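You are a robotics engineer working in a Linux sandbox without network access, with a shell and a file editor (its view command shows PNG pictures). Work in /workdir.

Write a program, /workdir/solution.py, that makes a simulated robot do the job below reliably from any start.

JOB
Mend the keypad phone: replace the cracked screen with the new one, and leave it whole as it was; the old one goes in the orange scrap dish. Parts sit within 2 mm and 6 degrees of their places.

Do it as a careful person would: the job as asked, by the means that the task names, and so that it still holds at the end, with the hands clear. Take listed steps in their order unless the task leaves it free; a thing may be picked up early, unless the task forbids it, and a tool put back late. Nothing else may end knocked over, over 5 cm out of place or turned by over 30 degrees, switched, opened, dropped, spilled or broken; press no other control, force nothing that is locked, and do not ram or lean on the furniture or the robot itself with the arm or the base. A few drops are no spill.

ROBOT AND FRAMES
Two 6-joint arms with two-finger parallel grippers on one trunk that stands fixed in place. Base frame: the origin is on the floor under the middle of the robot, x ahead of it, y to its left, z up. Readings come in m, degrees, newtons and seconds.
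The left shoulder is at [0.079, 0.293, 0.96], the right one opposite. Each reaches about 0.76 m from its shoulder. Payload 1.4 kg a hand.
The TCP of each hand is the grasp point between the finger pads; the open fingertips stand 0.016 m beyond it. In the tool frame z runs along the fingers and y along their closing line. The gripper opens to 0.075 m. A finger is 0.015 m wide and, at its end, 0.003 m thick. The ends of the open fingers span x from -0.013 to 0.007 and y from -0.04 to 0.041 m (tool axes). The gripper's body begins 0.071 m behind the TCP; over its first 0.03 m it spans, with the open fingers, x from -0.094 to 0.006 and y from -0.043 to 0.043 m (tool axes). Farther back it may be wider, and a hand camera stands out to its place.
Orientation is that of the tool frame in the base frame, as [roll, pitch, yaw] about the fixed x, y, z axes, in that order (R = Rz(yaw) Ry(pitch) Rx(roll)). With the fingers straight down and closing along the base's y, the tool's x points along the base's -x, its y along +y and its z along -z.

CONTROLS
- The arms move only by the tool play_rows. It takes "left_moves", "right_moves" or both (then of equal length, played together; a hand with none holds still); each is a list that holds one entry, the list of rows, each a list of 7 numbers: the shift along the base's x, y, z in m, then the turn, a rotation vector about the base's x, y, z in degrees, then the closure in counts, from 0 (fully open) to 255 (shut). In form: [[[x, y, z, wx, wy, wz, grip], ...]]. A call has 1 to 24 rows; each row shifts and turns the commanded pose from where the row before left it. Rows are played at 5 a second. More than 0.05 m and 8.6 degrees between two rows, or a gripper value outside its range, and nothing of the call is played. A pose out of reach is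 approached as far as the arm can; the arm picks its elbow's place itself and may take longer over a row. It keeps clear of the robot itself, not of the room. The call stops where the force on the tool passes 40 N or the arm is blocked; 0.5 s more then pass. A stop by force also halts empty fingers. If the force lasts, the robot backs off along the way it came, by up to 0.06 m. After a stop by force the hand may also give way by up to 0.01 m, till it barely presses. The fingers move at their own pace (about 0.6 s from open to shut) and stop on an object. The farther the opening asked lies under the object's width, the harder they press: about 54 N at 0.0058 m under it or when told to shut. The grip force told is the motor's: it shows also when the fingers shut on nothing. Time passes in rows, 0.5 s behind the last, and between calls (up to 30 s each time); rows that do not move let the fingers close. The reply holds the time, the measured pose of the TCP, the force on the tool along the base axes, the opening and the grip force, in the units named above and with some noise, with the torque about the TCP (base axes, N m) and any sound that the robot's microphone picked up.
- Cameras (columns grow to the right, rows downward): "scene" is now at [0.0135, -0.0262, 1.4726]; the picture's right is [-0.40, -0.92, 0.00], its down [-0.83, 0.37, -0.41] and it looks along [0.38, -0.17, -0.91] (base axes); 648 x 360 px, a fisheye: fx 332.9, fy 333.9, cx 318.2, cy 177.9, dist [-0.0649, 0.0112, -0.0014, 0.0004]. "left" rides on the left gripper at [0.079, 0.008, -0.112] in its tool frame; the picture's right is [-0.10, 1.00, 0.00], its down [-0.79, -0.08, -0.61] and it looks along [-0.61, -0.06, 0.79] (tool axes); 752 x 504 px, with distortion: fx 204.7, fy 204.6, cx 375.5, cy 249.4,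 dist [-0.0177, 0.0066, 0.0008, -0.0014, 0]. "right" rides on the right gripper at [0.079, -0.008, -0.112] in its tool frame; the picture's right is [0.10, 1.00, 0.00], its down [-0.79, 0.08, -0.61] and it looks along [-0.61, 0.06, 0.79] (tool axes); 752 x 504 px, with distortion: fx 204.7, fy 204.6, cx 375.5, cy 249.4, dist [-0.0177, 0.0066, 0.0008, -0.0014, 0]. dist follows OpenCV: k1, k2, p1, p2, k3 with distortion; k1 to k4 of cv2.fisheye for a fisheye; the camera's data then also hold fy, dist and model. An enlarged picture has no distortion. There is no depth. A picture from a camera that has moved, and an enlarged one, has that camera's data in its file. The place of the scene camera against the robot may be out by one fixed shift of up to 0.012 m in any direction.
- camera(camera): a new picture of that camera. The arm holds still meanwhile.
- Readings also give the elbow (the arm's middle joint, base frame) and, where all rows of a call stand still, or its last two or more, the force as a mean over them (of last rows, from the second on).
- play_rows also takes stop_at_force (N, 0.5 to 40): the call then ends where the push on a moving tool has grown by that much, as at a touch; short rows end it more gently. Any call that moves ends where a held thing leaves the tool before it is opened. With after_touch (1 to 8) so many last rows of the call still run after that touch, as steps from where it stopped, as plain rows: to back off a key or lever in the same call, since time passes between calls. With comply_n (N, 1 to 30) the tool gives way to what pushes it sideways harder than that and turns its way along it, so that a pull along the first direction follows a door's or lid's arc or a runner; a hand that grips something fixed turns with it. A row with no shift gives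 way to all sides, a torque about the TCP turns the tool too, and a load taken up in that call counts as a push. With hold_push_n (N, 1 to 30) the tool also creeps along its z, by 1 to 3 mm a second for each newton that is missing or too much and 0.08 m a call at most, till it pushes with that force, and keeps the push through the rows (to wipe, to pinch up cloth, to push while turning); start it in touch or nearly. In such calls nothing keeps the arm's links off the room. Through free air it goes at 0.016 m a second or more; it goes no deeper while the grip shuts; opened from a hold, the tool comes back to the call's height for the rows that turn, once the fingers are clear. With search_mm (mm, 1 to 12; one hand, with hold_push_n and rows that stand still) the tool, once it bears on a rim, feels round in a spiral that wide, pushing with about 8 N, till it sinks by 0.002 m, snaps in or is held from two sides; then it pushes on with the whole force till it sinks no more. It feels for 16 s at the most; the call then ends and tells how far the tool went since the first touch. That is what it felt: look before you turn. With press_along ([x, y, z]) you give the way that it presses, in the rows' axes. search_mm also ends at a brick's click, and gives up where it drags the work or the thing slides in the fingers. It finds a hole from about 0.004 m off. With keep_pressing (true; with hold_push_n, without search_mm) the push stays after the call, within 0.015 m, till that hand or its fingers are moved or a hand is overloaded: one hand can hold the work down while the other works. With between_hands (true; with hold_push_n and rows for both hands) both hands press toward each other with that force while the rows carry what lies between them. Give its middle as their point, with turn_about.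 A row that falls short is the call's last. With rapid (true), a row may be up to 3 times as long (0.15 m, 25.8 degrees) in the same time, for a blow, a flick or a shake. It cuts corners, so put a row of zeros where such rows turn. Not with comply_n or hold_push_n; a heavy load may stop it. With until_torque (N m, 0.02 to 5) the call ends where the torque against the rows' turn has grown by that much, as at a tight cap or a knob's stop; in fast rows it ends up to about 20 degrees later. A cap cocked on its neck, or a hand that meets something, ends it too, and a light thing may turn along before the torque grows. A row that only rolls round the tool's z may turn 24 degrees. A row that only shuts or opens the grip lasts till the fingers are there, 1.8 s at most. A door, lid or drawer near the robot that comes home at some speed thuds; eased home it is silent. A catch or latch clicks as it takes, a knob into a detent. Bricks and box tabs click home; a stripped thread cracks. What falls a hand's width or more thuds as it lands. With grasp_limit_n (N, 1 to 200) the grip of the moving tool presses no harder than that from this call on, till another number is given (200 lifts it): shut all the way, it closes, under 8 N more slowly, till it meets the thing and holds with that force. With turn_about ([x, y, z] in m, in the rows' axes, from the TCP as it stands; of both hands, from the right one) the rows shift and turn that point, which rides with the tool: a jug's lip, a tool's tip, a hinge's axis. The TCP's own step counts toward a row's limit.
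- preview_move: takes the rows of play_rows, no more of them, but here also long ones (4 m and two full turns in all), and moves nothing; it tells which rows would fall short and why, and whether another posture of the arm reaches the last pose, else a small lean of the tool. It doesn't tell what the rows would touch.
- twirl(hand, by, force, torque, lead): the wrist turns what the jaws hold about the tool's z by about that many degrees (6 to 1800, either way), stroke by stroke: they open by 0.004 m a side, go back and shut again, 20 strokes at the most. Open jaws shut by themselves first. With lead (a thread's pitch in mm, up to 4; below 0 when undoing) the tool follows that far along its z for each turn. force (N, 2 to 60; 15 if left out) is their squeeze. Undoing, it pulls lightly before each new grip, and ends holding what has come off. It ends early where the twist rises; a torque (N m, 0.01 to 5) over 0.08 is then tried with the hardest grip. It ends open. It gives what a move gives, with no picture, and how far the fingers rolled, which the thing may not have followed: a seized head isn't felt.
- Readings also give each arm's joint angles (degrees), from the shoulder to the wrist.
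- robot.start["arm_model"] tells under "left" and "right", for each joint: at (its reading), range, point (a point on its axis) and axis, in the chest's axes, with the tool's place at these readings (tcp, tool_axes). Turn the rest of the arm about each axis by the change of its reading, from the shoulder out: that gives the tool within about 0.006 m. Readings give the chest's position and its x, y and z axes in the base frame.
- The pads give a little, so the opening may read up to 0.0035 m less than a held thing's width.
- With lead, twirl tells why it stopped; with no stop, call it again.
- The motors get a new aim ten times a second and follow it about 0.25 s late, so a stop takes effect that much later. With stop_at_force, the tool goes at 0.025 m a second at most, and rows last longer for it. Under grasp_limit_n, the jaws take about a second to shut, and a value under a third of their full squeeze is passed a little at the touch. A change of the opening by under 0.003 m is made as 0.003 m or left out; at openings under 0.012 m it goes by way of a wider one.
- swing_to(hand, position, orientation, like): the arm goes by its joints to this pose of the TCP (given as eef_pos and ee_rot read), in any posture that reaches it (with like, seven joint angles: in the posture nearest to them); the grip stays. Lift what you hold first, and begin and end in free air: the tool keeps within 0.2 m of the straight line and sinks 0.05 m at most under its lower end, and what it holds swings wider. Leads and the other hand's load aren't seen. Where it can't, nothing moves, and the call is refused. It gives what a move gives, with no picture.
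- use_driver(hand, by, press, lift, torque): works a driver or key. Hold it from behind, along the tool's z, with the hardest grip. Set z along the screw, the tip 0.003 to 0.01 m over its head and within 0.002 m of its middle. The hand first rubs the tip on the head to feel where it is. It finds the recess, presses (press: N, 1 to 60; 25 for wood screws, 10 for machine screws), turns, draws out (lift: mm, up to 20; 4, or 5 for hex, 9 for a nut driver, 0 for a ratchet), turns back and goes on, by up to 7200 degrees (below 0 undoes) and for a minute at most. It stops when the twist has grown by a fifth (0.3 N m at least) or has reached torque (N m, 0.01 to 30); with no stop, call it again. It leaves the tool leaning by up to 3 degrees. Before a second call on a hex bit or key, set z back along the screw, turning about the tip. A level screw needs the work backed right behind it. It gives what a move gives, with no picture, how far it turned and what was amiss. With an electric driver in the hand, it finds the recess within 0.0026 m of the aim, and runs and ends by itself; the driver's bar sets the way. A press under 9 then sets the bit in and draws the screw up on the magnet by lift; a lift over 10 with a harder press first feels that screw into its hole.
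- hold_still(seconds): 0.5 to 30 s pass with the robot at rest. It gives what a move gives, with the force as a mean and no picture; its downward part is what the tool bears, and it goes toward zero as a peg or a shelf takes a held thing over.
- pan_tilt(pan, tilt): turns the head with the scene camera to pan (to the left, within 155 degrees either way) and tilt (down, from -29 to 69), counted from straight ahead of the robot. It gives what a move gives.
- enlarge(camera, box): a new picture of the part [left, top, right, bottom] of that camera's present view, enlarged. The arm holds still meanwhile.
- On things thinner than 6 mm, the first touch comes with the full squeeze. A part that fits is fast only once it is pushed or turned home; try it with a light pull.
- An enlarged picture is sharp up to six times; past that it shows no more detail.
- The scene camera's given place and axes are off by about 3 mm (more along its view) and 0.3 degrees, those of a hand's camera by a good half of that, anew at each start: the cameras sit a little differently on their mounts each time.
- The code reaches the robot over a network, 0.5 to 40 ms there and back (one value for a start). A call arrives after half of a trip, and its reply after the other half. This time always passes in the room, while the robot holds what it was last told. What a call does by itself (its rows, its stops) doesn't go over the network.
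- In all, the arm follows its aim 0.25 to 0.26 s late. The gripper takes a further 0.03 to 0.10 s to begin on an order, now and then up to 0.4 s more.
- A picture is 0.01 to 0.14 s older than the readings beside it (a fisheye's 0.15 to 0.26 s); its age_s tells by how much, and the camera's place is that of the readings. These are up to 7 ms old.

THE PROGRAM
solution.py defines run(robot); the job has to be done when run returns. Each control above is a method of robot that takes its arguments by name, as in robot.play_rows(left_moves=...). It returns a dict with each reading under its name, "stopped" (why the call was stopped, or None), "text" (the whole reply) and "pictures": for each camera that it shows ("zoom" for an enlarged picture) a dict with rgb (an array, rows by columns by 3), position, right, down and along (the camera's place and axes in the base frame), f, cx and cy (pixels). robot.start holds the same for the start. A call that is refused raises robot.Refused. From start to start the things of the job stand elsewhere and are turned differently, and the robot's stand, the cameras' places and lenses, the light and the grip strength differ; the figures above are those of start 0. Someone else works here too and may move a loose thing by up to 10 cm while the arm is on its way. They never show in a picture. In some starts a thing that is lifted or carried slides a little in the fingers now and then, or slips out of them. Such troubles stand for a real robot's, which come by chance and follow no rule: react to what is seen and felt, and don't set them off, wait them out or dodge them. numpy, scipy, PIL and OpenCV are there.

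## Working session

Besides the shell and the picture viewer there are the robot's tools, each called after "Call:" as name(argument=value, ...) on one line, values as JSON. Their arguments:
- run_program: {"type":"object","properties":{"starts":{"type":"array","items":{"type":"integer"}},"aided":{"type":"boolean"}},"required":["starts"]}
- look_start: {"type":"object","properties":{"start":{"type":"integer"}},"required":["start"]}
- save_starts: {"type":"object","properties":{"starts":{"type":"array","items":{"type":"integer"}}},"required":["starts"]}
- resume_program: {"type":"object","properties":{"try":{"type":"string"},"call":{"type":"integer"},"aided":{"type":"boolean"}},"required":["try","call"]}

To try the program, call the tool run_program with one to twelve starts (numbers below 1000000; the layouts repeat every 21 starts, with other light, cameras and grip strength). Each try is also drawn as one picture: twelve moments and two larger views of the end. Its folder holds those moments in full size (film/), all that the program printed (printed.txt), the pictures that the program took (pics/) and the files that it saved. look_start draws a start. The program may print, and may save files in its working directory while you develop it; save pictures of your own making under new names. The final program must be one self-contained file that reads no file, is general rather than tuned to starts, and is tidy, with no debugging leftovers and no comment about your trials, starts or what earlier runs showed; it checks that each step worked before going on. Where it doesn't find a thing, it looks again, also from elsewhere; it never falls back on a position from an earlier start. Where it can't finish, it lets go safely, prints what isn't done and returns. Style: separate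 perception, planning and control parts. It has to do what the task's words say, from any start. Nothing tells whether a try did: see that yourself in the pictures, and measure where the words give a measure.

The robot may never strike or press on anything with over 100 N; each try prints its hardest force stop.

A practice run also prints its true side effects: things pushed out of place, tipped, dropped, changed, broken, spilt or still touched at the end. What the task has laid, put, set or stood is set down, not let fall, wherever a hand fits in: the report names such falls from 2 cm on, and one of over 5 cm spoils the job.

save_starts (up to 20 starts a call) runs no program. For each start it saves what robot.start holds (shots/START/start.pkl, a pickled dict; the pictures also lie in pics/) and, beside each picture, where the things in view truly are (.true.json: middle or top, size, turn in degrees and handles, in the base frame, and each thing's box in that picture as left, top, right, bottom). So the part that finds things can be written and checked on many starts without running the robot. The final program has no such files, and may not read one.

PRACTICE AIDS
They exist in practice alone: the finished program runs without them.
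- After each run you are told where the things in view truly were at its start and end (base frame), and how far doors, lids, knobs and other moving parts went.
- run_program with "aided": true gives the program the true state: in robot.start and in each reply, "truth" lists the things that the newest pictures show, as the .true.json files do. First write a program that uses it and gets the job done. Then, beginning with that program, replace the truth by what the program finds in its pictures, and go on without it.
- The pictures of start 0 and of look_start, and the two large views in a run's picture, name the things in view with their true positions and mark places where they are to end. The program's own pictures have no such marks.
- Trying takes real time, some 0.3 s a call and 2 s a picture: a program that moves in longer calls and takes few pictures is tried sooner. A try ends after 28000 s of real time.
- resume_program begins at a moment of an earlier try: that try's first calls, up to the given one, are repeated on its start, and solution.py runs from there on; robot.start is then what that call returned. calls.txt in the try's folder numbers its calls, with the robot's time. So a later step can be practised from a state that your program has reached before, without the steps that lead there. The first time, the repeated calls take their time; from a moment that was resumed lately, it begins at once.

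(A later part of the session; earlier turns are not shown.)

```bash
cd /workdir; cat src/g_skills.py src/h_job.py
```

```text
# ======================================================================================
# Control: what a hand can do
# ======================================================================================


class Hand:
    """Picks, carries, sets down and inserts parts with one arm, guided by its camera."""

    RESTS = {"left": flat(260, 360, 1015) @ leaning(8), "right": flat(260, -300, 1015) @ leaning(8)}

    def __init__(self, robot, side, bench):
        self.arm, self.bench, self.held = Arm(robot, side), bench, None
        self.at_work = self.calibrated = False

    @property
    def load(self):
        """The pose of the held part in the hand's frame."""
        return self.bench.things[self.held].pose

    def tipped(self, place):
        """A place for the held part, tipped over its far edge if it has pivoted too far in the jaws."""
        edge = flat(x=self.bench.things[self.held].shape.size[0] / 2)
        return place @ edge @ leaning(min(STEEPEST + 4 - slant_of(self.load), 0)) @ inverse(edge)

    def can_bring(self, name, place, bend=42):
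        """Whether the arm can take a part to a place with the grip that it has, or with a new one."""
        if self.held:
            return least_bend(self.arm.chain, [self.tipped(place) @ inverse(self.load)], 0) > 30
        return reaches(self.arm.chain, [self.bench.things[name].pose, place], bend)

    # ---- getting about

    def rise(self, height):
        if self.arm.hand[2, 3] < height - 3:
            self.arm.move(drawn_in(self.arm.chain, raised(self.arm.hand, height - self.arm.hand[2, 3])), 60)

    def retract(self):
        if self.at_work:
            self.rise(carrying_height(self.bench) + 25)
        self.arm.move(self.RESTS[self.arm.side], 200)
        self.at_work = False

    def come_in(self, place):
        """Come in high over a place and learn from the phone where the hand truly is."""
        chain = self.arm.chain
        self.arm.move(drawn_in(chain, with_lean(chain, flat(*place[:2, 3], self.bench.vise[2, 3] + 100))), 200)
        self.bench.sight_phone(self.arm, span=40)
        self.at_work = True

    def travel(self, goal):
        """Take the hand to a pose, by a way that clears the things on the bench."""
        arm, height = self.arm, carrying_height(self.bench)
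        if self.held:
            lowest = apply(goal @ self.load, self.bench.things[self.held].shape.corners)[:, 2].min()
            height += max(goal[2, 3] - lowest, 0)
        else:
            height += 10
        if not within(difference(goal, arm.hand), (12, 12, np.inf, 10, 10, 10)):
            self.rise(height)
            if goal[2, 3] < height - 3:
                arm.move(raised(goal, height - goal[2, 3]))
        arm.move(goal)

    def align(self, goal, tip, tolerance):
        if not within(self.arm.error(goal, tip), tolerance):
            self.arm.settle(goal, tip, tolerance)

    def calibrate(self):
        self.travel(with_lean(self.arm.chain, self.bench.things["mat"].pose @ flat(-80, 10, 45)))
        self.bench.sight(self.arm, "mat")
        self.bench.calibrate(self.arm)
        self.calibrated = True

    # ---- taking a part

    def approach(self, name, onward):
        """Hover over a part. Returns a grip on it that also suits the place where it is to go."""
        arm, bench = self.arm, self.bench
        for _ in range(3):
            grip = grip_on(PARTS[name], best_lean(arm.chain, [bench.things[name].pose, onward]))
            self.travel(raised(bench.things[name].pose @ grip, 28))
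            bench.sight(arm, name)
            if within(arm.error(raised(bench.things[name].pose, 28), inverse(grip)), 12):
                break
        return grip

    def pick(self, name, onward):
        arm, bench, part = self.arm, self.bench, PARTS[name]
        _, width, height = bench.things[name].shape.size
        by_touch = bench.in_pocket(name) or not self.calibrated
        gape = width + (3 if bench.in_pocket(name) else 9)
        over = flat(z=height - np.mean(part.bite) + 3)
        arm.jaws(gape)
        grip = self.approach(name, onward)
        tip = inverse(grip)
        for _ in range(5):
            arm.move(bench.things[name].pose @ over @ grip, 40)
            bench.sight(arm, name, span=0)
            goal = bench.things[name].pose
            if by_touch:
                self.align(goal @ over, tip, (1.5, 0.6, 1.5, 0.7, 2, 1.5))
                arm.creep(goal, tip, (1, 0.3, 0.6, 0.7, 2, 1.5))
                arm.shift_aim(arm.bearing(goal, tip, 1.5))
            else:
                self.align(goal, tip, (1.5, 1.2, 0.5, 0.7, 2, 1.5))
                arm.relax()
            arm.jaws(0, part.squeeze)
            if self.feels(name):
                gripped = bench.sight_grip(arm, name)
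                bite = inverse(gripped.pose)[2, 3]
                log("grip", name, arm.opening, bite, offset_from(goal, arm.hand)[2], gripped.match)
                if part.bite[0] < bite < part.bite[1] or not self.calibrated:
                    return self.lift(gripped)
                by_touch = by_touch and bite > part.bite[0]
            arm.jaws(gape)
        raise Missed(f"the jaws got no good grip on the {name}")

    def feels(self, name):
        return -2.5 < self.arm.opening - self.bench.things[name].shape.size[1] < 0.7

    def lift(self, gripped):
        """Pull ever harder until the gripped part comes up."""
        arm, bench, name, start = self.arm, self.bench, gripped.name, self.arm.hand
        self.held, bench.things[name] = name, gripped
        if name in bench.seated:
            bench.seated.remove(name)
        for force in (0.1, 2, 4, 7, 11, 16):
            arm.shift_aim(arm.bearing(raised(start, 14), np.eye(4), -force))
            if arm.hand[2, 3] > start[2, 3] + 8:
                return bench.sight_load(arm, name)
        raise Missed(f"the {name} does not come up")

    # ---- passing a screen from hand to hand

    def offer(self):
        self.rise(self.bench.vise[2, 3] + 100)
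        self.at_work = False
        self.arm.move(MEETING @ inverse(self.load))

    def take_over(self, giver):
        """Take the screen that the other hand holds by its back and its sides, by its face and its ends."""
        arm, bench, name = self.arm, self.bench, giver.held
        screen = Thing(name, SCREEN, giver.arm.hand @ giver.load @ twist((0, 0, 4, 180, 0, 0))).turned(90)
        width = screen.shape.size[1]
        arm.jaws(width + 16)
        for distance, span in ((65, 30), (25, 10), (10, 5)):
            arm.move(screen.pose @ flat(z=distance) @ MEETING_GRIP)
            screen = bench.sight_offer(arm, screen, span)
        arm.move(screen.pose @ MEETING_GRIP, 30)
        self.align(screen.pose, inverse(MEETING_GRIP), 2)
        arm.jaws(0, PARTS[name].squeeze)
        log("taken", arm.opening, arm.error(screen.pose, inverse(MEETING_GRIP)))
        if abs(arm.opening - width) > 2.5:
            raise Missed(f"the other hand got no grip on the {name}")
        self.held, giver.held, bench.things[name] = name, None, screen
        bench.things[name] = bench.sight_grip(arm, name)

    def back_off(self):
        self.arm.jaws(60)
        self.arm.move(self.arm.hand @ flat(z=60), 60)
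        self.retract()

    # ---- putting it down

    def release(self):
        """Open the jaws, and note the part as lying flat where the hand last had it."""
        things, name = self.bench.things, self.held
        things[name] = replace(things[name], pose=levelled(self.arm.hand @ self.load), held=False)
        self.held = None
        self.arm.jaws(things[name].shape.size[1] + 7)

    def let_go(self):
        """Release the held part while it bears lightly on what is under it, and look how it lies."""
        arm, name = self.arm, self.held
        arm.shift_aim(arm.bearing(arm.hand, np.eye(4), 0.3), 60)
        self.release()
        arm.move(raised(arm.hand, 22), 40)
        self.bench.sight(arm, name, span=8)

    def hold_over(self, place, height):
        self.travel(raised(place, height) @ inverse(self.load))

    def set_down(self, place):
        """Lower the held part until something bears it, and let go."""
        arm, name, place = self.arm, self.held, self.tipped(place)
        self.hold_over(place, 12)
        self.bench.sight_load(arm, name)
        self.align(raised(place, 8), self.load, (2, 2, 4, 1.5, 1.5, 2))
        arm.creep(place, self.load, (1, 1, 1, 1, 1, 1))
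        for depth in (0, 5, 10):
            arm.shift_aim(arm.bearing(raised(place, -depth), self.load, 2.5))
            error = arm.error(place, self.load)
            log("touch", name, error)
            if error[2] > 9:
                raise Missed(f"something is in the way of the {name}")
            if error[2] > -depth - 2.5:
                return self.let_go()
        raise Missed(f"nothing bears the {name}")

    def abandon(self):
        """Lower the held part onto whatever is under it, and let go."""
        place = self.arm.hand @ self.load
        while place[2, 3] > self.bench.vise[2, 3] - 10 and self.arm.error(place, self.load)[2] < 4:
            place = raised(place, -4)
            self.arm.shift_aim(self.arm.bearing(place, self.load, 1))
        self.let_go()

    def put_on(self, holder, spot, height, back=0):
        """Set the held part down on a spot of the mat or the dish, after a fresh look at that."""
        things = self.bench.things
        self.hold_over(flat(x=-back) @ things[holder].pose @ spot, height)
        self.bench.sight(self.arm, holder, self.held)
        self.set_down(things[holder].pose @ spot)

    # ---- putting it into the phone

    def seen_error(self, goal, point):
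        """How far a picture shows a point of the held part to be from its goal on the phone."""
        self.bench.sight_phone(self.arm, self.held, close_up=self.held)
        error = self.arm.error(goal, self.load @ point)
        log("  seen", error, offset_from(self.load, np.eye(4))[[0, 2, 4]], self.bench.things[self.held].match)
        return error

    def line_up(self, place, point, tolerance):
        """Look and correct until a point of the held part hangs just over a place in the phone."""
        goal = raised(place, PARTS[self.held].entry + 3)
        self.arm.move(goal @ inverse(self.load @ point), 30)
        for _ in range(4):
            if within(self.seen_error(goal, point), tolerance):
                return
            self.arm.settle(goal, self.load @ point, tolerance)

    def lay_in(self, seat):
        """Dip a corner of the screen into the pocket, slide it up to both walls and bring its near edge down."""
        arm, corner = self.arm, seat @ SCREEN_CORNER
        on_corner, on_edge = corner @ twist((0, 0, 0, 3, -4.5, 0.3)), corner @ twist((0, 0, 0, 0, -4.5, 0.3))
        dipped = flat(1.6, 1.1) @ on_corner
        self.line_up(dipped, SCREEN_CORNER, (1, 0.8, 2, 1, 1.5, 0.4))
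        tip = self.load @ SCREEN_CORNER
        arm.creep(raised(dipped, -1), tip, (0.3, 0.3, 0.6, 0.8, 0.8, 0.4))
        arm.shift_aim(arm.bearing(dipped, tip, 0.7), 10)
        arm.shift_aim(arm.bearing(on_corner, tip, 0.8, (-2, -1.2)), 10)
        for push in (2, 3, 4):
            arm.shift_aim(arm.bearing(on_edge, tip, 0.8, (-push, -1)), 10)
            log("slide", push)
            x, y, z, *_ = self.seen_error(corner, SCREEN_CORNER)
            if -1.3 < min(x, y) and max(x, y) < 0.1 and z < 0.9:
                return True
            if min(x, y) < -4 or y > 1.6:    # it lies on a wall, or a fingertip is caught in the pocket
                break
        return False

    def snap_on(self, seat):
        """Lower the frame or the cover with next to no force and, once it has slipped on, press it home."""
        arm = self.arm
        self.line_up(seat, np.eye(4), (0.5, 0.4, 2, 0.7, 0.7, 0.35))
        for depth in (0.7, 1.5):
            arm.creep(raised(seat, -depth), self.load, (0.3, 0.3, 0.6, 0.8, 0.8, 0.4))
            log("sink")
            if within(self.seen_error(seat, np.eye(4)), (0.7, 0.7, 2.0, 2, 2, 1.2)):
                return self.press_home(seat)
        return False

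    def press_home(self, seat):
        arm = self.arm
        arm.heard = ""
        for force in (0.7, 4, 10, 14, 17, 20, 23, 26):
            arm.shift_aim(arm.bearing(seat, self.load, force, PARTS[self.held].draw), 15)
            log("press", force, arm.error(seat, self.load), arm.heard)
            if "snap" in arm.heard:
                return True
        return False

    def insert(self):
        """Put the held part into the phone; tells whether it went in."""
        arm, bench, name = self.arm, self.bench, self.held
        seat = bench.vise @ PARTS[name].seat
        self.hold_over(seat, carrying_height(bench) - seat[2, 3])
        bench.sight_phone(arm, name, span=12)
        for _ in range(3):
            if self.snap_on(seat) if PARTS[name].snaps else self.lay_in(seat):
                self.let_go()
                return bench.take_as_seated(arm, name)
            arm.relax()
            arm.move(raised(arm.hand, 4), 20)
        return False


# ======================================================================================
# The job
# ======================================================================================


class Job:
    """The steps in their order, and what is done when one of them fails."""

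    def __init__(self, robot):
        self.bench = Bench(robot)
        self.left, self.right = Hand(robot, "left", self.bench), Hand(robot, "right", self.bench)
        self.hand = self.left
        self.mishaps = (Interrupted, Missed, robot.Refused)
        self.steps = [
            ("find the things", self.survey),
            ("check the hand's camera", self.calibrate),
            ("take off the cover", lambda: self.park(self.left, "cover")),
            ("take off the frame", self.rest_frame),
            ("put the cracked screen in the dish", self.scrap_screen),
            ("put in the new screen", lambda: self.put_back("new screen")),
            ("press the frame back on", lambda: self.put_back("frame")),
            ("press the cover back on", lambda: self.put_back("cover")),
            ("see the keypad in its place", self.check_keypad),
        ]

    def survey(self):
        self.left.retract()
        self.right.retract()
        self.bench.survey()

    def calibrate(self):
        self.use(self.left, self.bench.vise).calibrate()

    def use(self, hand, place):
        """Bring a hand to the bench, with the other one out of its way."""
        if hand is not self.hand:
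            self.hand.retract()
        self.hand = hand
        if not hand.at_work:
            hand.come_in(place)
        return hand

    def grasp(self, hand, name, place):
        """Have a part in a hand, with a grip that suits the place where it is to go."""
        if self.use(hand, self.bench.things[name].pose).held is None:
            hand.pick(name, place)
        return hand

    def park(self, hand, name, suits=lambda place: True):
        """Lay a part on the bare table."""
        for place in free_places(self.bench, name, hand.arm.chain)[:600]:
            if reaches(hand.arm.chain, [place]) and suits(place) and hand.can_bring(name, place, bend=25):
                return self.grasp(hand, name, place).set_down(place)
        raise Missed(f"no place within reach has room for the {name}")

    def helper_for(self, hand, name, place):
        """The hand that has to lay a part on the open table before a hand can take it to a place, if any."""
        thing, other = self.bench.things[name], self.right if hand is self.left else self.left
        if self.bench.on_phone(name):
            return self.left if hand is self.right or thing.turn else None
        if other.held:
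            return other
        if not hand.held and not hand.can_bring(name, place, bend=35) and other.can_bring(name, thing.pose, bend=25):
            return other
        return hand if thing.turn else None

    def take(self, hand, name, place):
        """Grasp a part, by way of the open table where it cannot be taken as it lies."""
        things, helper = self.bench.things, self.helper_for(hand, name, place)
        if helper:
            back = flat(yaw=-things[name].turn)
            self.park(helper, name, lambda spot: reaches(hand.arm.chain, [spot @ back, place]))
            things[name] = things[name].turned(0)
        return self.grasp(hand, name, place)

    def rest_frame(self):
        place = self.bench.things["mat"].pose @ FRAME_REST
        if self.left.can_bring("frame", place):
            self.grasp(self.left, "frame", place).put_on("mat", FRAME_REST, 28, 70)
        else:
            self.park(self.left, "frame")

    def scrap_screen(self):
        name, dish = "cracked screen", self.bench.things["dish"].pose
        for hand in (self.right, self.left) if self.right.held else (self.left, self.right):
            spot = spot_in_dish(hand.arm.chain, dish)
            if spot is not None and not self.bench.in_dish(name):
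                self.take(hand, name, dish @ spot).put_on("dish", spot, 35)
                break
        if not self.bench.in_dish(name):
            raise Missed("the cracked screen does not lie in the dish")

    def turn_over(self, name, place):
        """Pass a screen that lies on its face from the left hand to the right one, which has it face up."""
        self.take(self.left, name, place).offer()
        try:
            self.right.take_over(self.left)
        finally:
            self.hand, empty = (self.right, self.left) if self.right.held else (self.left, self.right)
            empty.back_off()
            self.hand.retract()

    def put_back(self, name):
        """Put a part into the phone. If it does not go in, it is laid aside for a new grip."""
        seat = self.bench.vise @ PARTS[name].seat
        if self.bench.on_face(name):
            self.turn_over(name, seat)
        if not self.take(self.left, name, seat).insert():
            if self.left.held:
                self.park(self.left, name)
            raise Missed(f"the {name} did not go into its place")

    def check_keypad(self):
        if not self.bench.shows_keypad(self.use(self.left, self.bench.vise).arm):
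            raise Missed("the keypad is not in the phone")

    def views_of(self, thing):
        """Wide pictures of a thing's surroundings, from ever new places."""
        bench, hand = self.bench, self.hand
        area = flat(*thing.pose[:2, 3], bench.vise[2, 3])
        if hand.at_work:
            if not hand.held:
                hand.rise(bench.vise[2, 3] + 100)
            yield bench.cameras.from_hand(hand.arm, square(area, 130)), 130
        if not hand.held:
            hand.retract()
        for head in bench.HEAD_POSES[:2]:
            bench.cameras.turn_head(*head)
            yield bench.cameras.from_head(square(area, 160)), 150
        yield bench.cameras.from_head(square(bench.vise, 300)), 290

    def look_for(self, name):
        """Search for a thing; for a part, also look from close by how it can be taken."""
        bench, hand = self.bench, self.hand
        if not any(bench.accept(bench.scan(shot, name, span)) for shot, span in self.views_of(bench.things[name])):
            raise Lost(name)
        if name in PARTS and not hand.held:
            hand.come_in(bench.things[name].pose)
            bench.accept(bench.scan(bench.cameras.from_hand(hand.arm, square(bench.things[name].pose, 90)), name, 40))
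            if PARTS[name].shape is SCREEN:
                bench.things[name] = handiest_side(bench, name, [self.left.arm.chain, self.right.arm.chain])
            log("found", name, bench.things[name].match, offset_from(bench.vise, bench.things[name].pose), bench.things[name].shape.size, len(bench.things[name].shape.edges))

    def recover(self, trouble):
        """Get clear after a mishap and find out how things lie now."""
        hand, bench = self.hand, self.bench
        missing = {trouble.name} & set(bench.things) if isinstance(trouble, Lost) else set()
        hand.arm.relax()
        if hand.held and not hand.feels(hand.held):
            missing.add(hand.held)
            hand.release()
        if hand.at_work:
            hand.rise(carrying_height(bench))
        for name in missing - {hand.held}:
            self.look_for(name)

    def attempt(self, step):
        """Do a step, starting it anew after each mishap; tells whether it got done."""
        trouble = None
        for _ in range(6):
            try:
                if trouble:
                    self.recover(trouble)
                step()
                return True
            except self.mishaps as error:
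                trouble = error
                print(f"Trouble: {error}.")
        return False

    def finish(self):
        """Put down what the hand still holds, and take the hand away."""
        hand = self.hand
        self.attempt(lambda: hand.held and self.park(hand, hand.held))
        self.attempt(lambda: hand.held and hand.abandon())
        self.attempt(hand.retract)

    def run(self):
        todo = list(self.steps)
        while todo and self.attempt(todo[0][1]):
            todo.pop(0)
        self.finish()
        print("Not done: " + "; ".join(text for text, _ in todo) + "." if todo else "The phone is mended.")


def run(robot):
    Job(robot).run()
```

```bash
cd /workdir; cat src/d_bench.py
```

```text
# ======================================================================================
# Perception: what lies where on the bench
# ======================================================================================

SEEN, FOUND = 0.6, 0.64         # the match that a thing needs at its known place, and in a search
GREY_LIMIT = 24                 # the strength of colour up to which a thing counts as grey
REST_HEIGHTS = (0, 7, 14, 31)   # the table, the vise's plate, the mat's blocks, the phone
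TILTS = ((0, 0), (-20, 0), (20, 0), (0, -14), (0, 14))
MAP_HALF, MAP_CELL = 130, 2.0


def box_around(points, lens, smallest):
    """The part of a camera's picture that covers points given in its frame."""
    slope = np.hypot(points[:, 0], points[:, 1]) / np.maximum(points[:, 2], 1)
    spread = np.arctan(slope) if lens["model"] == "fisheye" else slope
    pixels = lens["f"] * unit(points[:, :2]) * np.c_[spread] + (lens["cx"], lens["cy"])
    size = np.array(lens["rgb"].shape[1::-1])
    low, high = np.clip([pixels.min(axis=0), pixels.max(axis=0)], 0, size - 1)
    half = np.minimum(np.maximum((high - low) / 2, smallest / 2), size / 2 - 1)
    middle = np.clip((low + high) / 2, half, size - 1 - half)
    return [int(value) for value in np.r_[middle - half, middle + half]]


def square(T, span):
    return apply(T, list(itertools.product((-span, span), (-span, span), (0,))))


class Shot:
    """One picture, with the pose of what carried the camera and the camera's mount on it."""

    def __init__(self, view, carrier, mount=np.eye(4)):
        self.view, self.carrier, self.mount = view, carrier, mount

    @property
    def camera(self):
        return self.carrier @ self.mount

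    def camera_for(self, thing):
        """The camera's pose in the frame in which the thing's pose is given."""
        return self.mount if thing.held else self.camera

    def seen(self, thing):
        return inverse(self.camera_for(thing)) @ thing.pose

    def dulled(self, factor, without=()):
        """A copy of the shot in which only strong edges show, and some things are left out."""
        view = copy.copy(self.view)
        view.lab, view.clear = view.lab / factor, view.clear.copy()
        for thing in without:
            view.hide(apply(self.seen(thing), thing.shape.corners))
        return Shot(view, self.carrier, self.mount)

    def face_of(self, thing, image, half, cell):
        """An image of this shot as it falls on the middle of a thing's top."""
        return self.view.from_above(image, self.seen(thing) @ flat(z=thing.shape.size[2]), half, cell)

    def fit(self, thing, others=(), method=adjust):
        """A copy of the thing at the pose that fits the picture; the others may hide parts of it."""
        hiding = [(other.shape, self.seen(other)) for other in others]
        T, match = method(self.view, thing.shape, self.seen(thing), thing.slack, hiding)
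        return replace(thing, pose=self.camera_for(thing) @ T, match=match)

    def refine(self, thing, others=()):
        return self.fit(thing, others, adjust_thoroughly)

    def find(self, thing, span, cell, turns, lifts, count=3, others=()):
        """Fitted copies of a thing at its pose and at the likeliest poses around, the best first."""
        trials = candidates(self.view, self.camera_for(thing), thing.shape, thing.pose, span, cell, turns, lifts, count)
        fits = [self.fit(replace(thing, pose=T), others) for T in [thing.pose] + trials]
        return sorted(fits, key=lambda fit: -fit.match)

    def search(self, thing, span, others=()):
        """The best fit for a thing that may be off by a span in any direction."""
        lifts = np.linspace(-0.8, 0.8, 7) * span
        return self.refine(self.find(thing, span, 1, (-5, 0, 5), lifts, 3, others)[0], others)


class Cameras:
    """Takes enlarged pictures that cover given points."""

    def __init__(self, robot):
        self.robot, self.lenses = robot, dict(robot.start["pictures"])

    def turn_head(self, pan, tilt):
        self.robot.pan_tilt(pan=pan, tilt=tilt)
        self.lenses["scene"] = self.robot.camera(camera="scene")["pictures"]["scene"]

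    def from_head(self, points):
        lens = self.lenses["scene"]
        box = box_around(apply(inverse(camera_pose(lens)), points), lens, 100)
        picture = self.robot.enlarge(camera="scene", box=box)["pictures"]["zoom"]
        return Shot(View(picture), camera_pose(picture))

    def from_hand(self, arm, points, hide_hand=True):
        box = box_around(apply(inverse(arm.hand @ arm.mount), points), self.lenses[arm.side], 120)
        view = View(self.robot.enlarge(camera=arm.side, box=box)["pictures"]["zoom"])
        for hull in hand_hulls(arm.opening) if hide_hand else ():
            view.hide(apply(inverse(arm.mount), hull))
        return Shot(view, arm.hand, arm.mount)


def is_cracked(shot, screen):
    """Cracks show as fine bright lines in the otherwise smooth glass."""
    glass = shot.face_of(screen, shot.view.lab[..., 0].copy(), 50, 0.25)
    lines = (glass - cv2.medianBlur(cv2.GaussianBlur(glass, (0, 0), 2), 5)) > 4
    return lines[shot.face_of(screen, shot.view.clear, 50, 0.25) > 0].mean() > 0.02


def colour_of(shot, thing):
    """The typical lightness and the mean strength of colour of a thing's top."""
    top = shot.face_of(thing, shot.view.lab, 7, 2)
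    return np.median(top[..., 0]), np.linalg.norm(top[..., 1:], axis=2).mean()


def scan_table(shot, thing, span):
    """The best fit for a thing that lies flat somewhere about its pose."""
    turns = range(-90, 90, int(300 / thing.shape.radius))
    fits = shot.find(replace(thing, slack=(9, 9, 2, 1, 1, 9)), span, 1.5, turns, (0,), 6)
    return max((shot.refine(fit) for fit in fits[:4]), key=lambda fit: fit.match)


def scan_for_part(shot, name, last, table, span, known):
    """The best fit for a part that may lie askew on something and, if it is a screen, on its face."""
    def merit(fit):
        shown = shot.face_of(fit, masked.view.clear, 7, 2).mean() > 0.7
        if not shown or shape is SCREEN and colour_of(shot, fit)[1] > GREY_LIMIT:
            return 0.0
        return fit.match - 0.1 * (fit.shape is SCREEN_BACK) - 0.002 * slant_of(fit.pose)

    def right_way_up(fit):
        return replace(fit, shape=SCREEN_BACK if shape is SCREEN and colour_of(shot, fit)[0] > 72 else shape)

    shape = PARTS[name].shape
    if shape is SCREEN:
        dullness, turns, looks = 6, range(-90, 90, 9), [(GLASS, SCREEN), (SCREEN_BACK, SCREEN_BACK)]
    else:
        dullness, turns, looks = 3, range(-180, 180, 5), [(shape, shape)]
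    bold, masked = shot.dulled(dullness), shot.dulled(dullness, known)
    start = flat(*last[:2, 3], table, yaw_of(last))
    fits = [bold.fit(Thing(name, fine, T @ twist((0, 0, 0, *tilt, 0)), (6, 6, 4, 10, 8, 6)))
            for rough, fine in looks
            for T in [last] + candidates(masked.view, shot.camera, rough, start, span, 2, turns, REST_HEIGHTS, 10)
            for tilt in TILTS]
    best = max((bold.refine(right_way_up(fit)) for fit in sorted(fits, key=merit)[-10:]), key=merit)
    return replace(best, match=merit(best))


def open_table(shot, vise, half, cell):
    """A map, about the vise, of the bare table top: smooth ground that borders on the vise."""
    plane = (inverse(shot.camera) @ vise, half, cell)
    top = cv2.GaussianBlur(shot.view.from_above(shot.view.lab, *plane), (0, 0), 1.0)
    slope = np.linalg.norm([cv2.Sobel(top, -1, *order, scale=1 / 8) for order in ((1, 0), (0, 1))], axis=(0, 3))
    smooth = (slope < 1.8) & (shot.view.from_above(shot.view.clear, *plane) > 0)
    labels = cv2.connectedComponents(smooth.astype(np.uint8), connectivity=4)[1]
    y, x = np.abs(np.mgrid[-half:half + 1, -half:half + 1]) * cell
    beyond_vise = np.maximum(x - VISE.solids[0, 0, 1], y - VISE.solids[0, 1, 1])
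    around = labels[(beyond_vise > 8) & (beyond_vise < 25) & smooth]
    table = (labels == np.bincount(around).argmax()).astype(np.uint8)
    return cv2.morphologyEx(table, cv2.MORPH_CLOSE, np.ones((5, 5), np.uint8))


class Missed(Exception):
    """A step did not have its effect."""


class Lost(Missed):
    """A thing is not where it was expected."""

    def __init__(self, name):
        super().__init__(f"the {name} is not where it was expected")
        self.name = name


class Bench:
    """What is known about the things; every look brings it up to date."""

    WORK_AREA = flat(480, 50, 750)
    HEAD_POSES = ((10, 58), (-20, 55), (35, 55), (0, 40))

    def __init__(self, robot):
        self.cameras = Cameras(robot)
        self.vise, self.table, self.things = None, None, {}
        self.seated = ["cracked screen", "frame", "cover"]

    def phone(self, under=None):
        """The vise with the phone's uppermost layer, as far as that shows under a given part."""
        shape = VISE
        if under is None or not PARTS[under].snaps:
            if "frame" not in self.seated:
                shape = shape.joined(BOARD, (0, 0, 0))
            for name in self.seated[-1:]:
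                shape = shape.joined(PARTS[name].shape, PARTS[name].seat[:3, 3])
        return Thing("phone", shape, self.vise, (8, 8, 8, 4, 4, 4))

    def survey(self):
        """Find the phone, the mat and the dish with the head's camera."""
        for head in self.HEAD_POSES:
            self.cameras.turn_head(*head)
            shot = self.cameras.from_head(square(self.WORK_AREA if self.vise is None else self.vise, 300))
            if self.vise is None and not self.find_phone(shot):
                continue
            for name, shape in (("mat", MAT), ("dish", DISH)):
                if name not in self.things:
                    self.accept(scan_table(shot, Thing(name, shape, self.vise), 290))
            if "mat" in self.things and "dish" in self.things:
                self.things["new screen"] = Thing("new screen", SCREEN, self.things["mat"].pose @ SCREEN_REST)
                return
        raise Missed("the phone, the mat or the dish is not in sight")

    def find_phone(self, shot):
        guess = Thing("phone", VISE.joined(COVER, PARTS["cover"].seat[:3, 3]), self.WORK_AREA, (9, 9, 30, .3, .3, 9))
        for turns, lifts in ((range(-6, 7, 6), (-25, 0, 25)), (range(-42, 43, 6), range(-100, 101, 25))):
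            phone = shot.find(guess, 280, 2, turns, lifts)[0]
            if phone.match > SEEN:
                phone = self.cameras.from_head(square(phone.pose, 90)).find(phone, 10, 1, (0,), (-10, 0, 10), 1)[0]
                self.vise = levelled(phone.pose)
                self.table = open_table(shot, self.vise, MAP_HALF, MAP_CELL)
                for name in self.seated:
                    self.things[name] = Thing(name, PARTS[name].shape, self.vise @ PARTS[name].seat)
                return True
        return False

    def accept(self, fit):
        """Note a thing where a search has found it, if the fit is good enough."""
        if fit.match > FOUND:
            self.things[fit.name] = replace(fit, slack=LOOSE)
        return fit.match > FOUND

    def scan(self, shot, name, span):
        """The best fit for a thing in a wide picture of the place where it was last."""
        if name not in PARTS:
            return scan_table(shot, self.things[name], span)
        known = [other for other in self.things.values()
                 if other.name in PARTS and other.name not in (name, *self.seated) and not other.held]
        return scan_for_part(shot, name, self.things[name].turned(0).pose, self.vise[2, 3], span, known)

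    def calibrate(self, arm):
        """Measure, against a plain background, where the hand's camera sits over the fingertips."""
        mounts = []
        for opening in (60, 46, 32):
            arm.jaws(opening)
            fingers = Thing("fingers", finger_shape(arm.opening), np.eye(4), (2, 2, 2, .2, .2, .2), held=True)
            corners = itertools.product((-3, 25), (-45, 45), (-5, 45))
            fit = self.cameras.from_hand(arm, apply(arm.hand, list(corners)), hide_hand=False).fit(fingers)
            if fit.match > 0.5:
                mounts.append(offset_from(arm.mount, inverse(fit.pose) @ arm.mount))
        if not mounts:
            raise Lost("fingers")
        arm.mount = arm.mount @ twist(np.median(mounts, axis=0))

    def follow(self, shot, name):
        """Bring the pose of a held part up to date."""
        part, others = self.things[name], [self.phone(name)]
        fit = shot.refine(part, others)
        if fit.match < max(min(part.match - 0.1, 0.75), SEEN):
            slid = shot.refine(shot.find(fit, 20, 0.7, (0,), (-3, 0), 2, others)[0], others)
            fit = slid if slid.match > max(fit.match + 0.08, SEEN) else fit
        if fit.match < 0.35:
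            raise Lost(name)
        self.things[name] = fit
        return [fit]

    def sight_grip(self, arm, name):
        """A part as it is seen to lie between the jaws that have just closed on it."""
        thing = self.things[name]
        x, _, z, _, pitch, _ = offset_from(arm.hand, thing.pose)
        shot = self.cameras.from_hand(arm, apply(thing.pose, thing.shape.corners * 1.3))
        gripped = replace(thing, pose=twist((x, 0, z, 0, pitch, 0)), held=True)
        return shot.refine(gripped, [Thing("board", BOARD, self.vise)])

    def sight_load(self, arm, name):
        points = apply(arm.hand @ self.things[name].pose, self.things[name].shape.corners * 1.3)
        self.follow(self.cameras.from_hand(arm, points), name)

    def sight_phone(self, arm, held=None, span=0, close_up=None):
        """Look at the phone, which tells where the hand truly is, and at what the hand holds."""
        points = square(self.vise, 75 + span) if span > 20 else self.view_of_seat(close_up)
        if held:
            points = np.r_[points, apply(arm.hand @ self.things[held].pose, self.things[held].shape.corners * 1.3)]
        shot = self.cameras.from_hand(arm, points)
        self.place_hand(arm, shot, self.phone(held), span, self.follow(shot, held) if held else [])
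        return shot

    def view_of_seat(self, name):
        """The points that a picture has to cover to show how a part lies in the phone."""
        if name and PARTS[name].shape is SCREEN:
            return square(self.vise @ PARTS[name].seat, 36)
        return apply(self.vise, VISE.corners)

    def place_hand(self, arm, shot, phone, span, others):
        """The vise is fixed, so where a picture shows it tells where the hand truly is."""
        fit = None if span else shot.refine(phone, others)
        if span or fit.match < SEEN:
            span = max(span, 12)
            turns, lifts = np.linspace(-0.2, 0.2, 3) * span, np.linspace(-0.4, 0.4, 5) * span
            fit = shot.refine(shot.find(phone, span, 1.0 + span / 60, turns, lifts, 3, others)[0], others)
        if fit.match < 0.45:
            raise Lost("phone")
        arm.correct(self.vise @ inverse(fit.pose) @ arm.hand)
        shot.carrier = arm.hand

    def take_as_seated(self, arm, name):
        """Check that a part lies flat in its seat and, if so, count it to the phone."""
        seat = self.vise @ PARTS[name].seat
        part = replace(self.things[name], pose=seat)
        shot, phone = self.cameras.from_hand(arm, self.view_of_seat(name)), self.phone(name)
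        self.place_hand(arm, shot, phone, 0, [part])
        part = shot.refine(part, [phone])
        if part.match < 0.8:
            part = shot.refine(shot.find(part, 8, 1, (0,), (0, 3), 2, [phone])[0], [phone])
        self.things[name] = part
        log("seated", name, part.match, offset_from(seat, part.pose))
        if part.match > 0.5 and within(offset_from(seat, part.pose), (1.5, 0.7, 1.4, 1.5, 1.4, 1.0)):
            self.seated.append(name)
        return name in self.seated

    def shows_keypad(self, arm):
        """Whether grey keys, and not the green board, show in the cover's window."""
        keypad = Thing("keypad", KEYPAD, self.vise @ PARTS["frame"].seat @ flat(*KEYPAD_IN_FRAME))
        return colour_of(self.sight_phone(arm), keypad)[1] < GREY_LIMIT

    def on_phone(self, name):
        return not self.things[name].held and self.things[name].pose[2, 3] > self.vise[2, 3] + 25

    def in_pocket(self, name):
        return PARTS[name].shape is SCREEN and within(
            offset_from(self.vise @ PARTS[name].seat, self.things[name].pose)[:3], 3)

    def in_dish(self, name):
        return within(offset_from(self.things["dish"].pose @ DISH_FLOOR, self.things[name].pose)[:3], (24, 20, 7))

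    def on_face(self, name):
        return self.things[name].turned(0).shape is SCREEN_BACK

    def sight_offer(self, arm, screen, span):
        """A screen as it is seen in the other hand, which ought to hold it by its back."""
        shot = self.cameras.from_hand(arm, np.r_[square(screen.pose, 22 + span), square(arm.hand, 30)])
        fit = shot.search(screen, span)
        log("offer", fit.match, offset_from(screen.pose, fit.pose), colour_of(shot, fit))
        if fit.match < SEEN:
            raise Missed(f"the {screen.name} does not show in the other hand")
        if colour_of(shot, fit)[0] > 50:
            self.things[screen.name].shape = SCREEN
            raise Missed(f"the {screen.name} is face up already")
        return fit

    def sight(self, arm, name, held=None, span=14):
        """Look closely at a thing near its known place."""
        thing = self.things[name]
        if name in self.seated:
            shot = self.sight_phone(arm, held, span, None if span else name)
            seated = replace(thing, pose=self.vise @ PARTS[name].seat, slack=(.5, .5, .1, .1, .1, .5))
            fit = shot.fit(seated, [Thing("board", BOARD, self.vise)])
        else:
            points = square(thing.pose, thing.shape.radius + span)
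            shot = self.cameras.from_hand(arm, np.r_[points, square(arm.hand, 30)])
            others = self.follow(shot, held) if held else []
            if not self.on_phone(name):
                others.append(self.phone())
            fit = None if span else shot.refine(thing, others)
            if span or fit.match < SEEN:
                fit = shot.search(thing, max(span, 8), others)
            if fit.match < 0.5 or name == "new screen" and is_cracked(shot, fit):
                raise Lost(name)
        self.things[name] = replace(fit, slack=LOOSE)
        return shot
```

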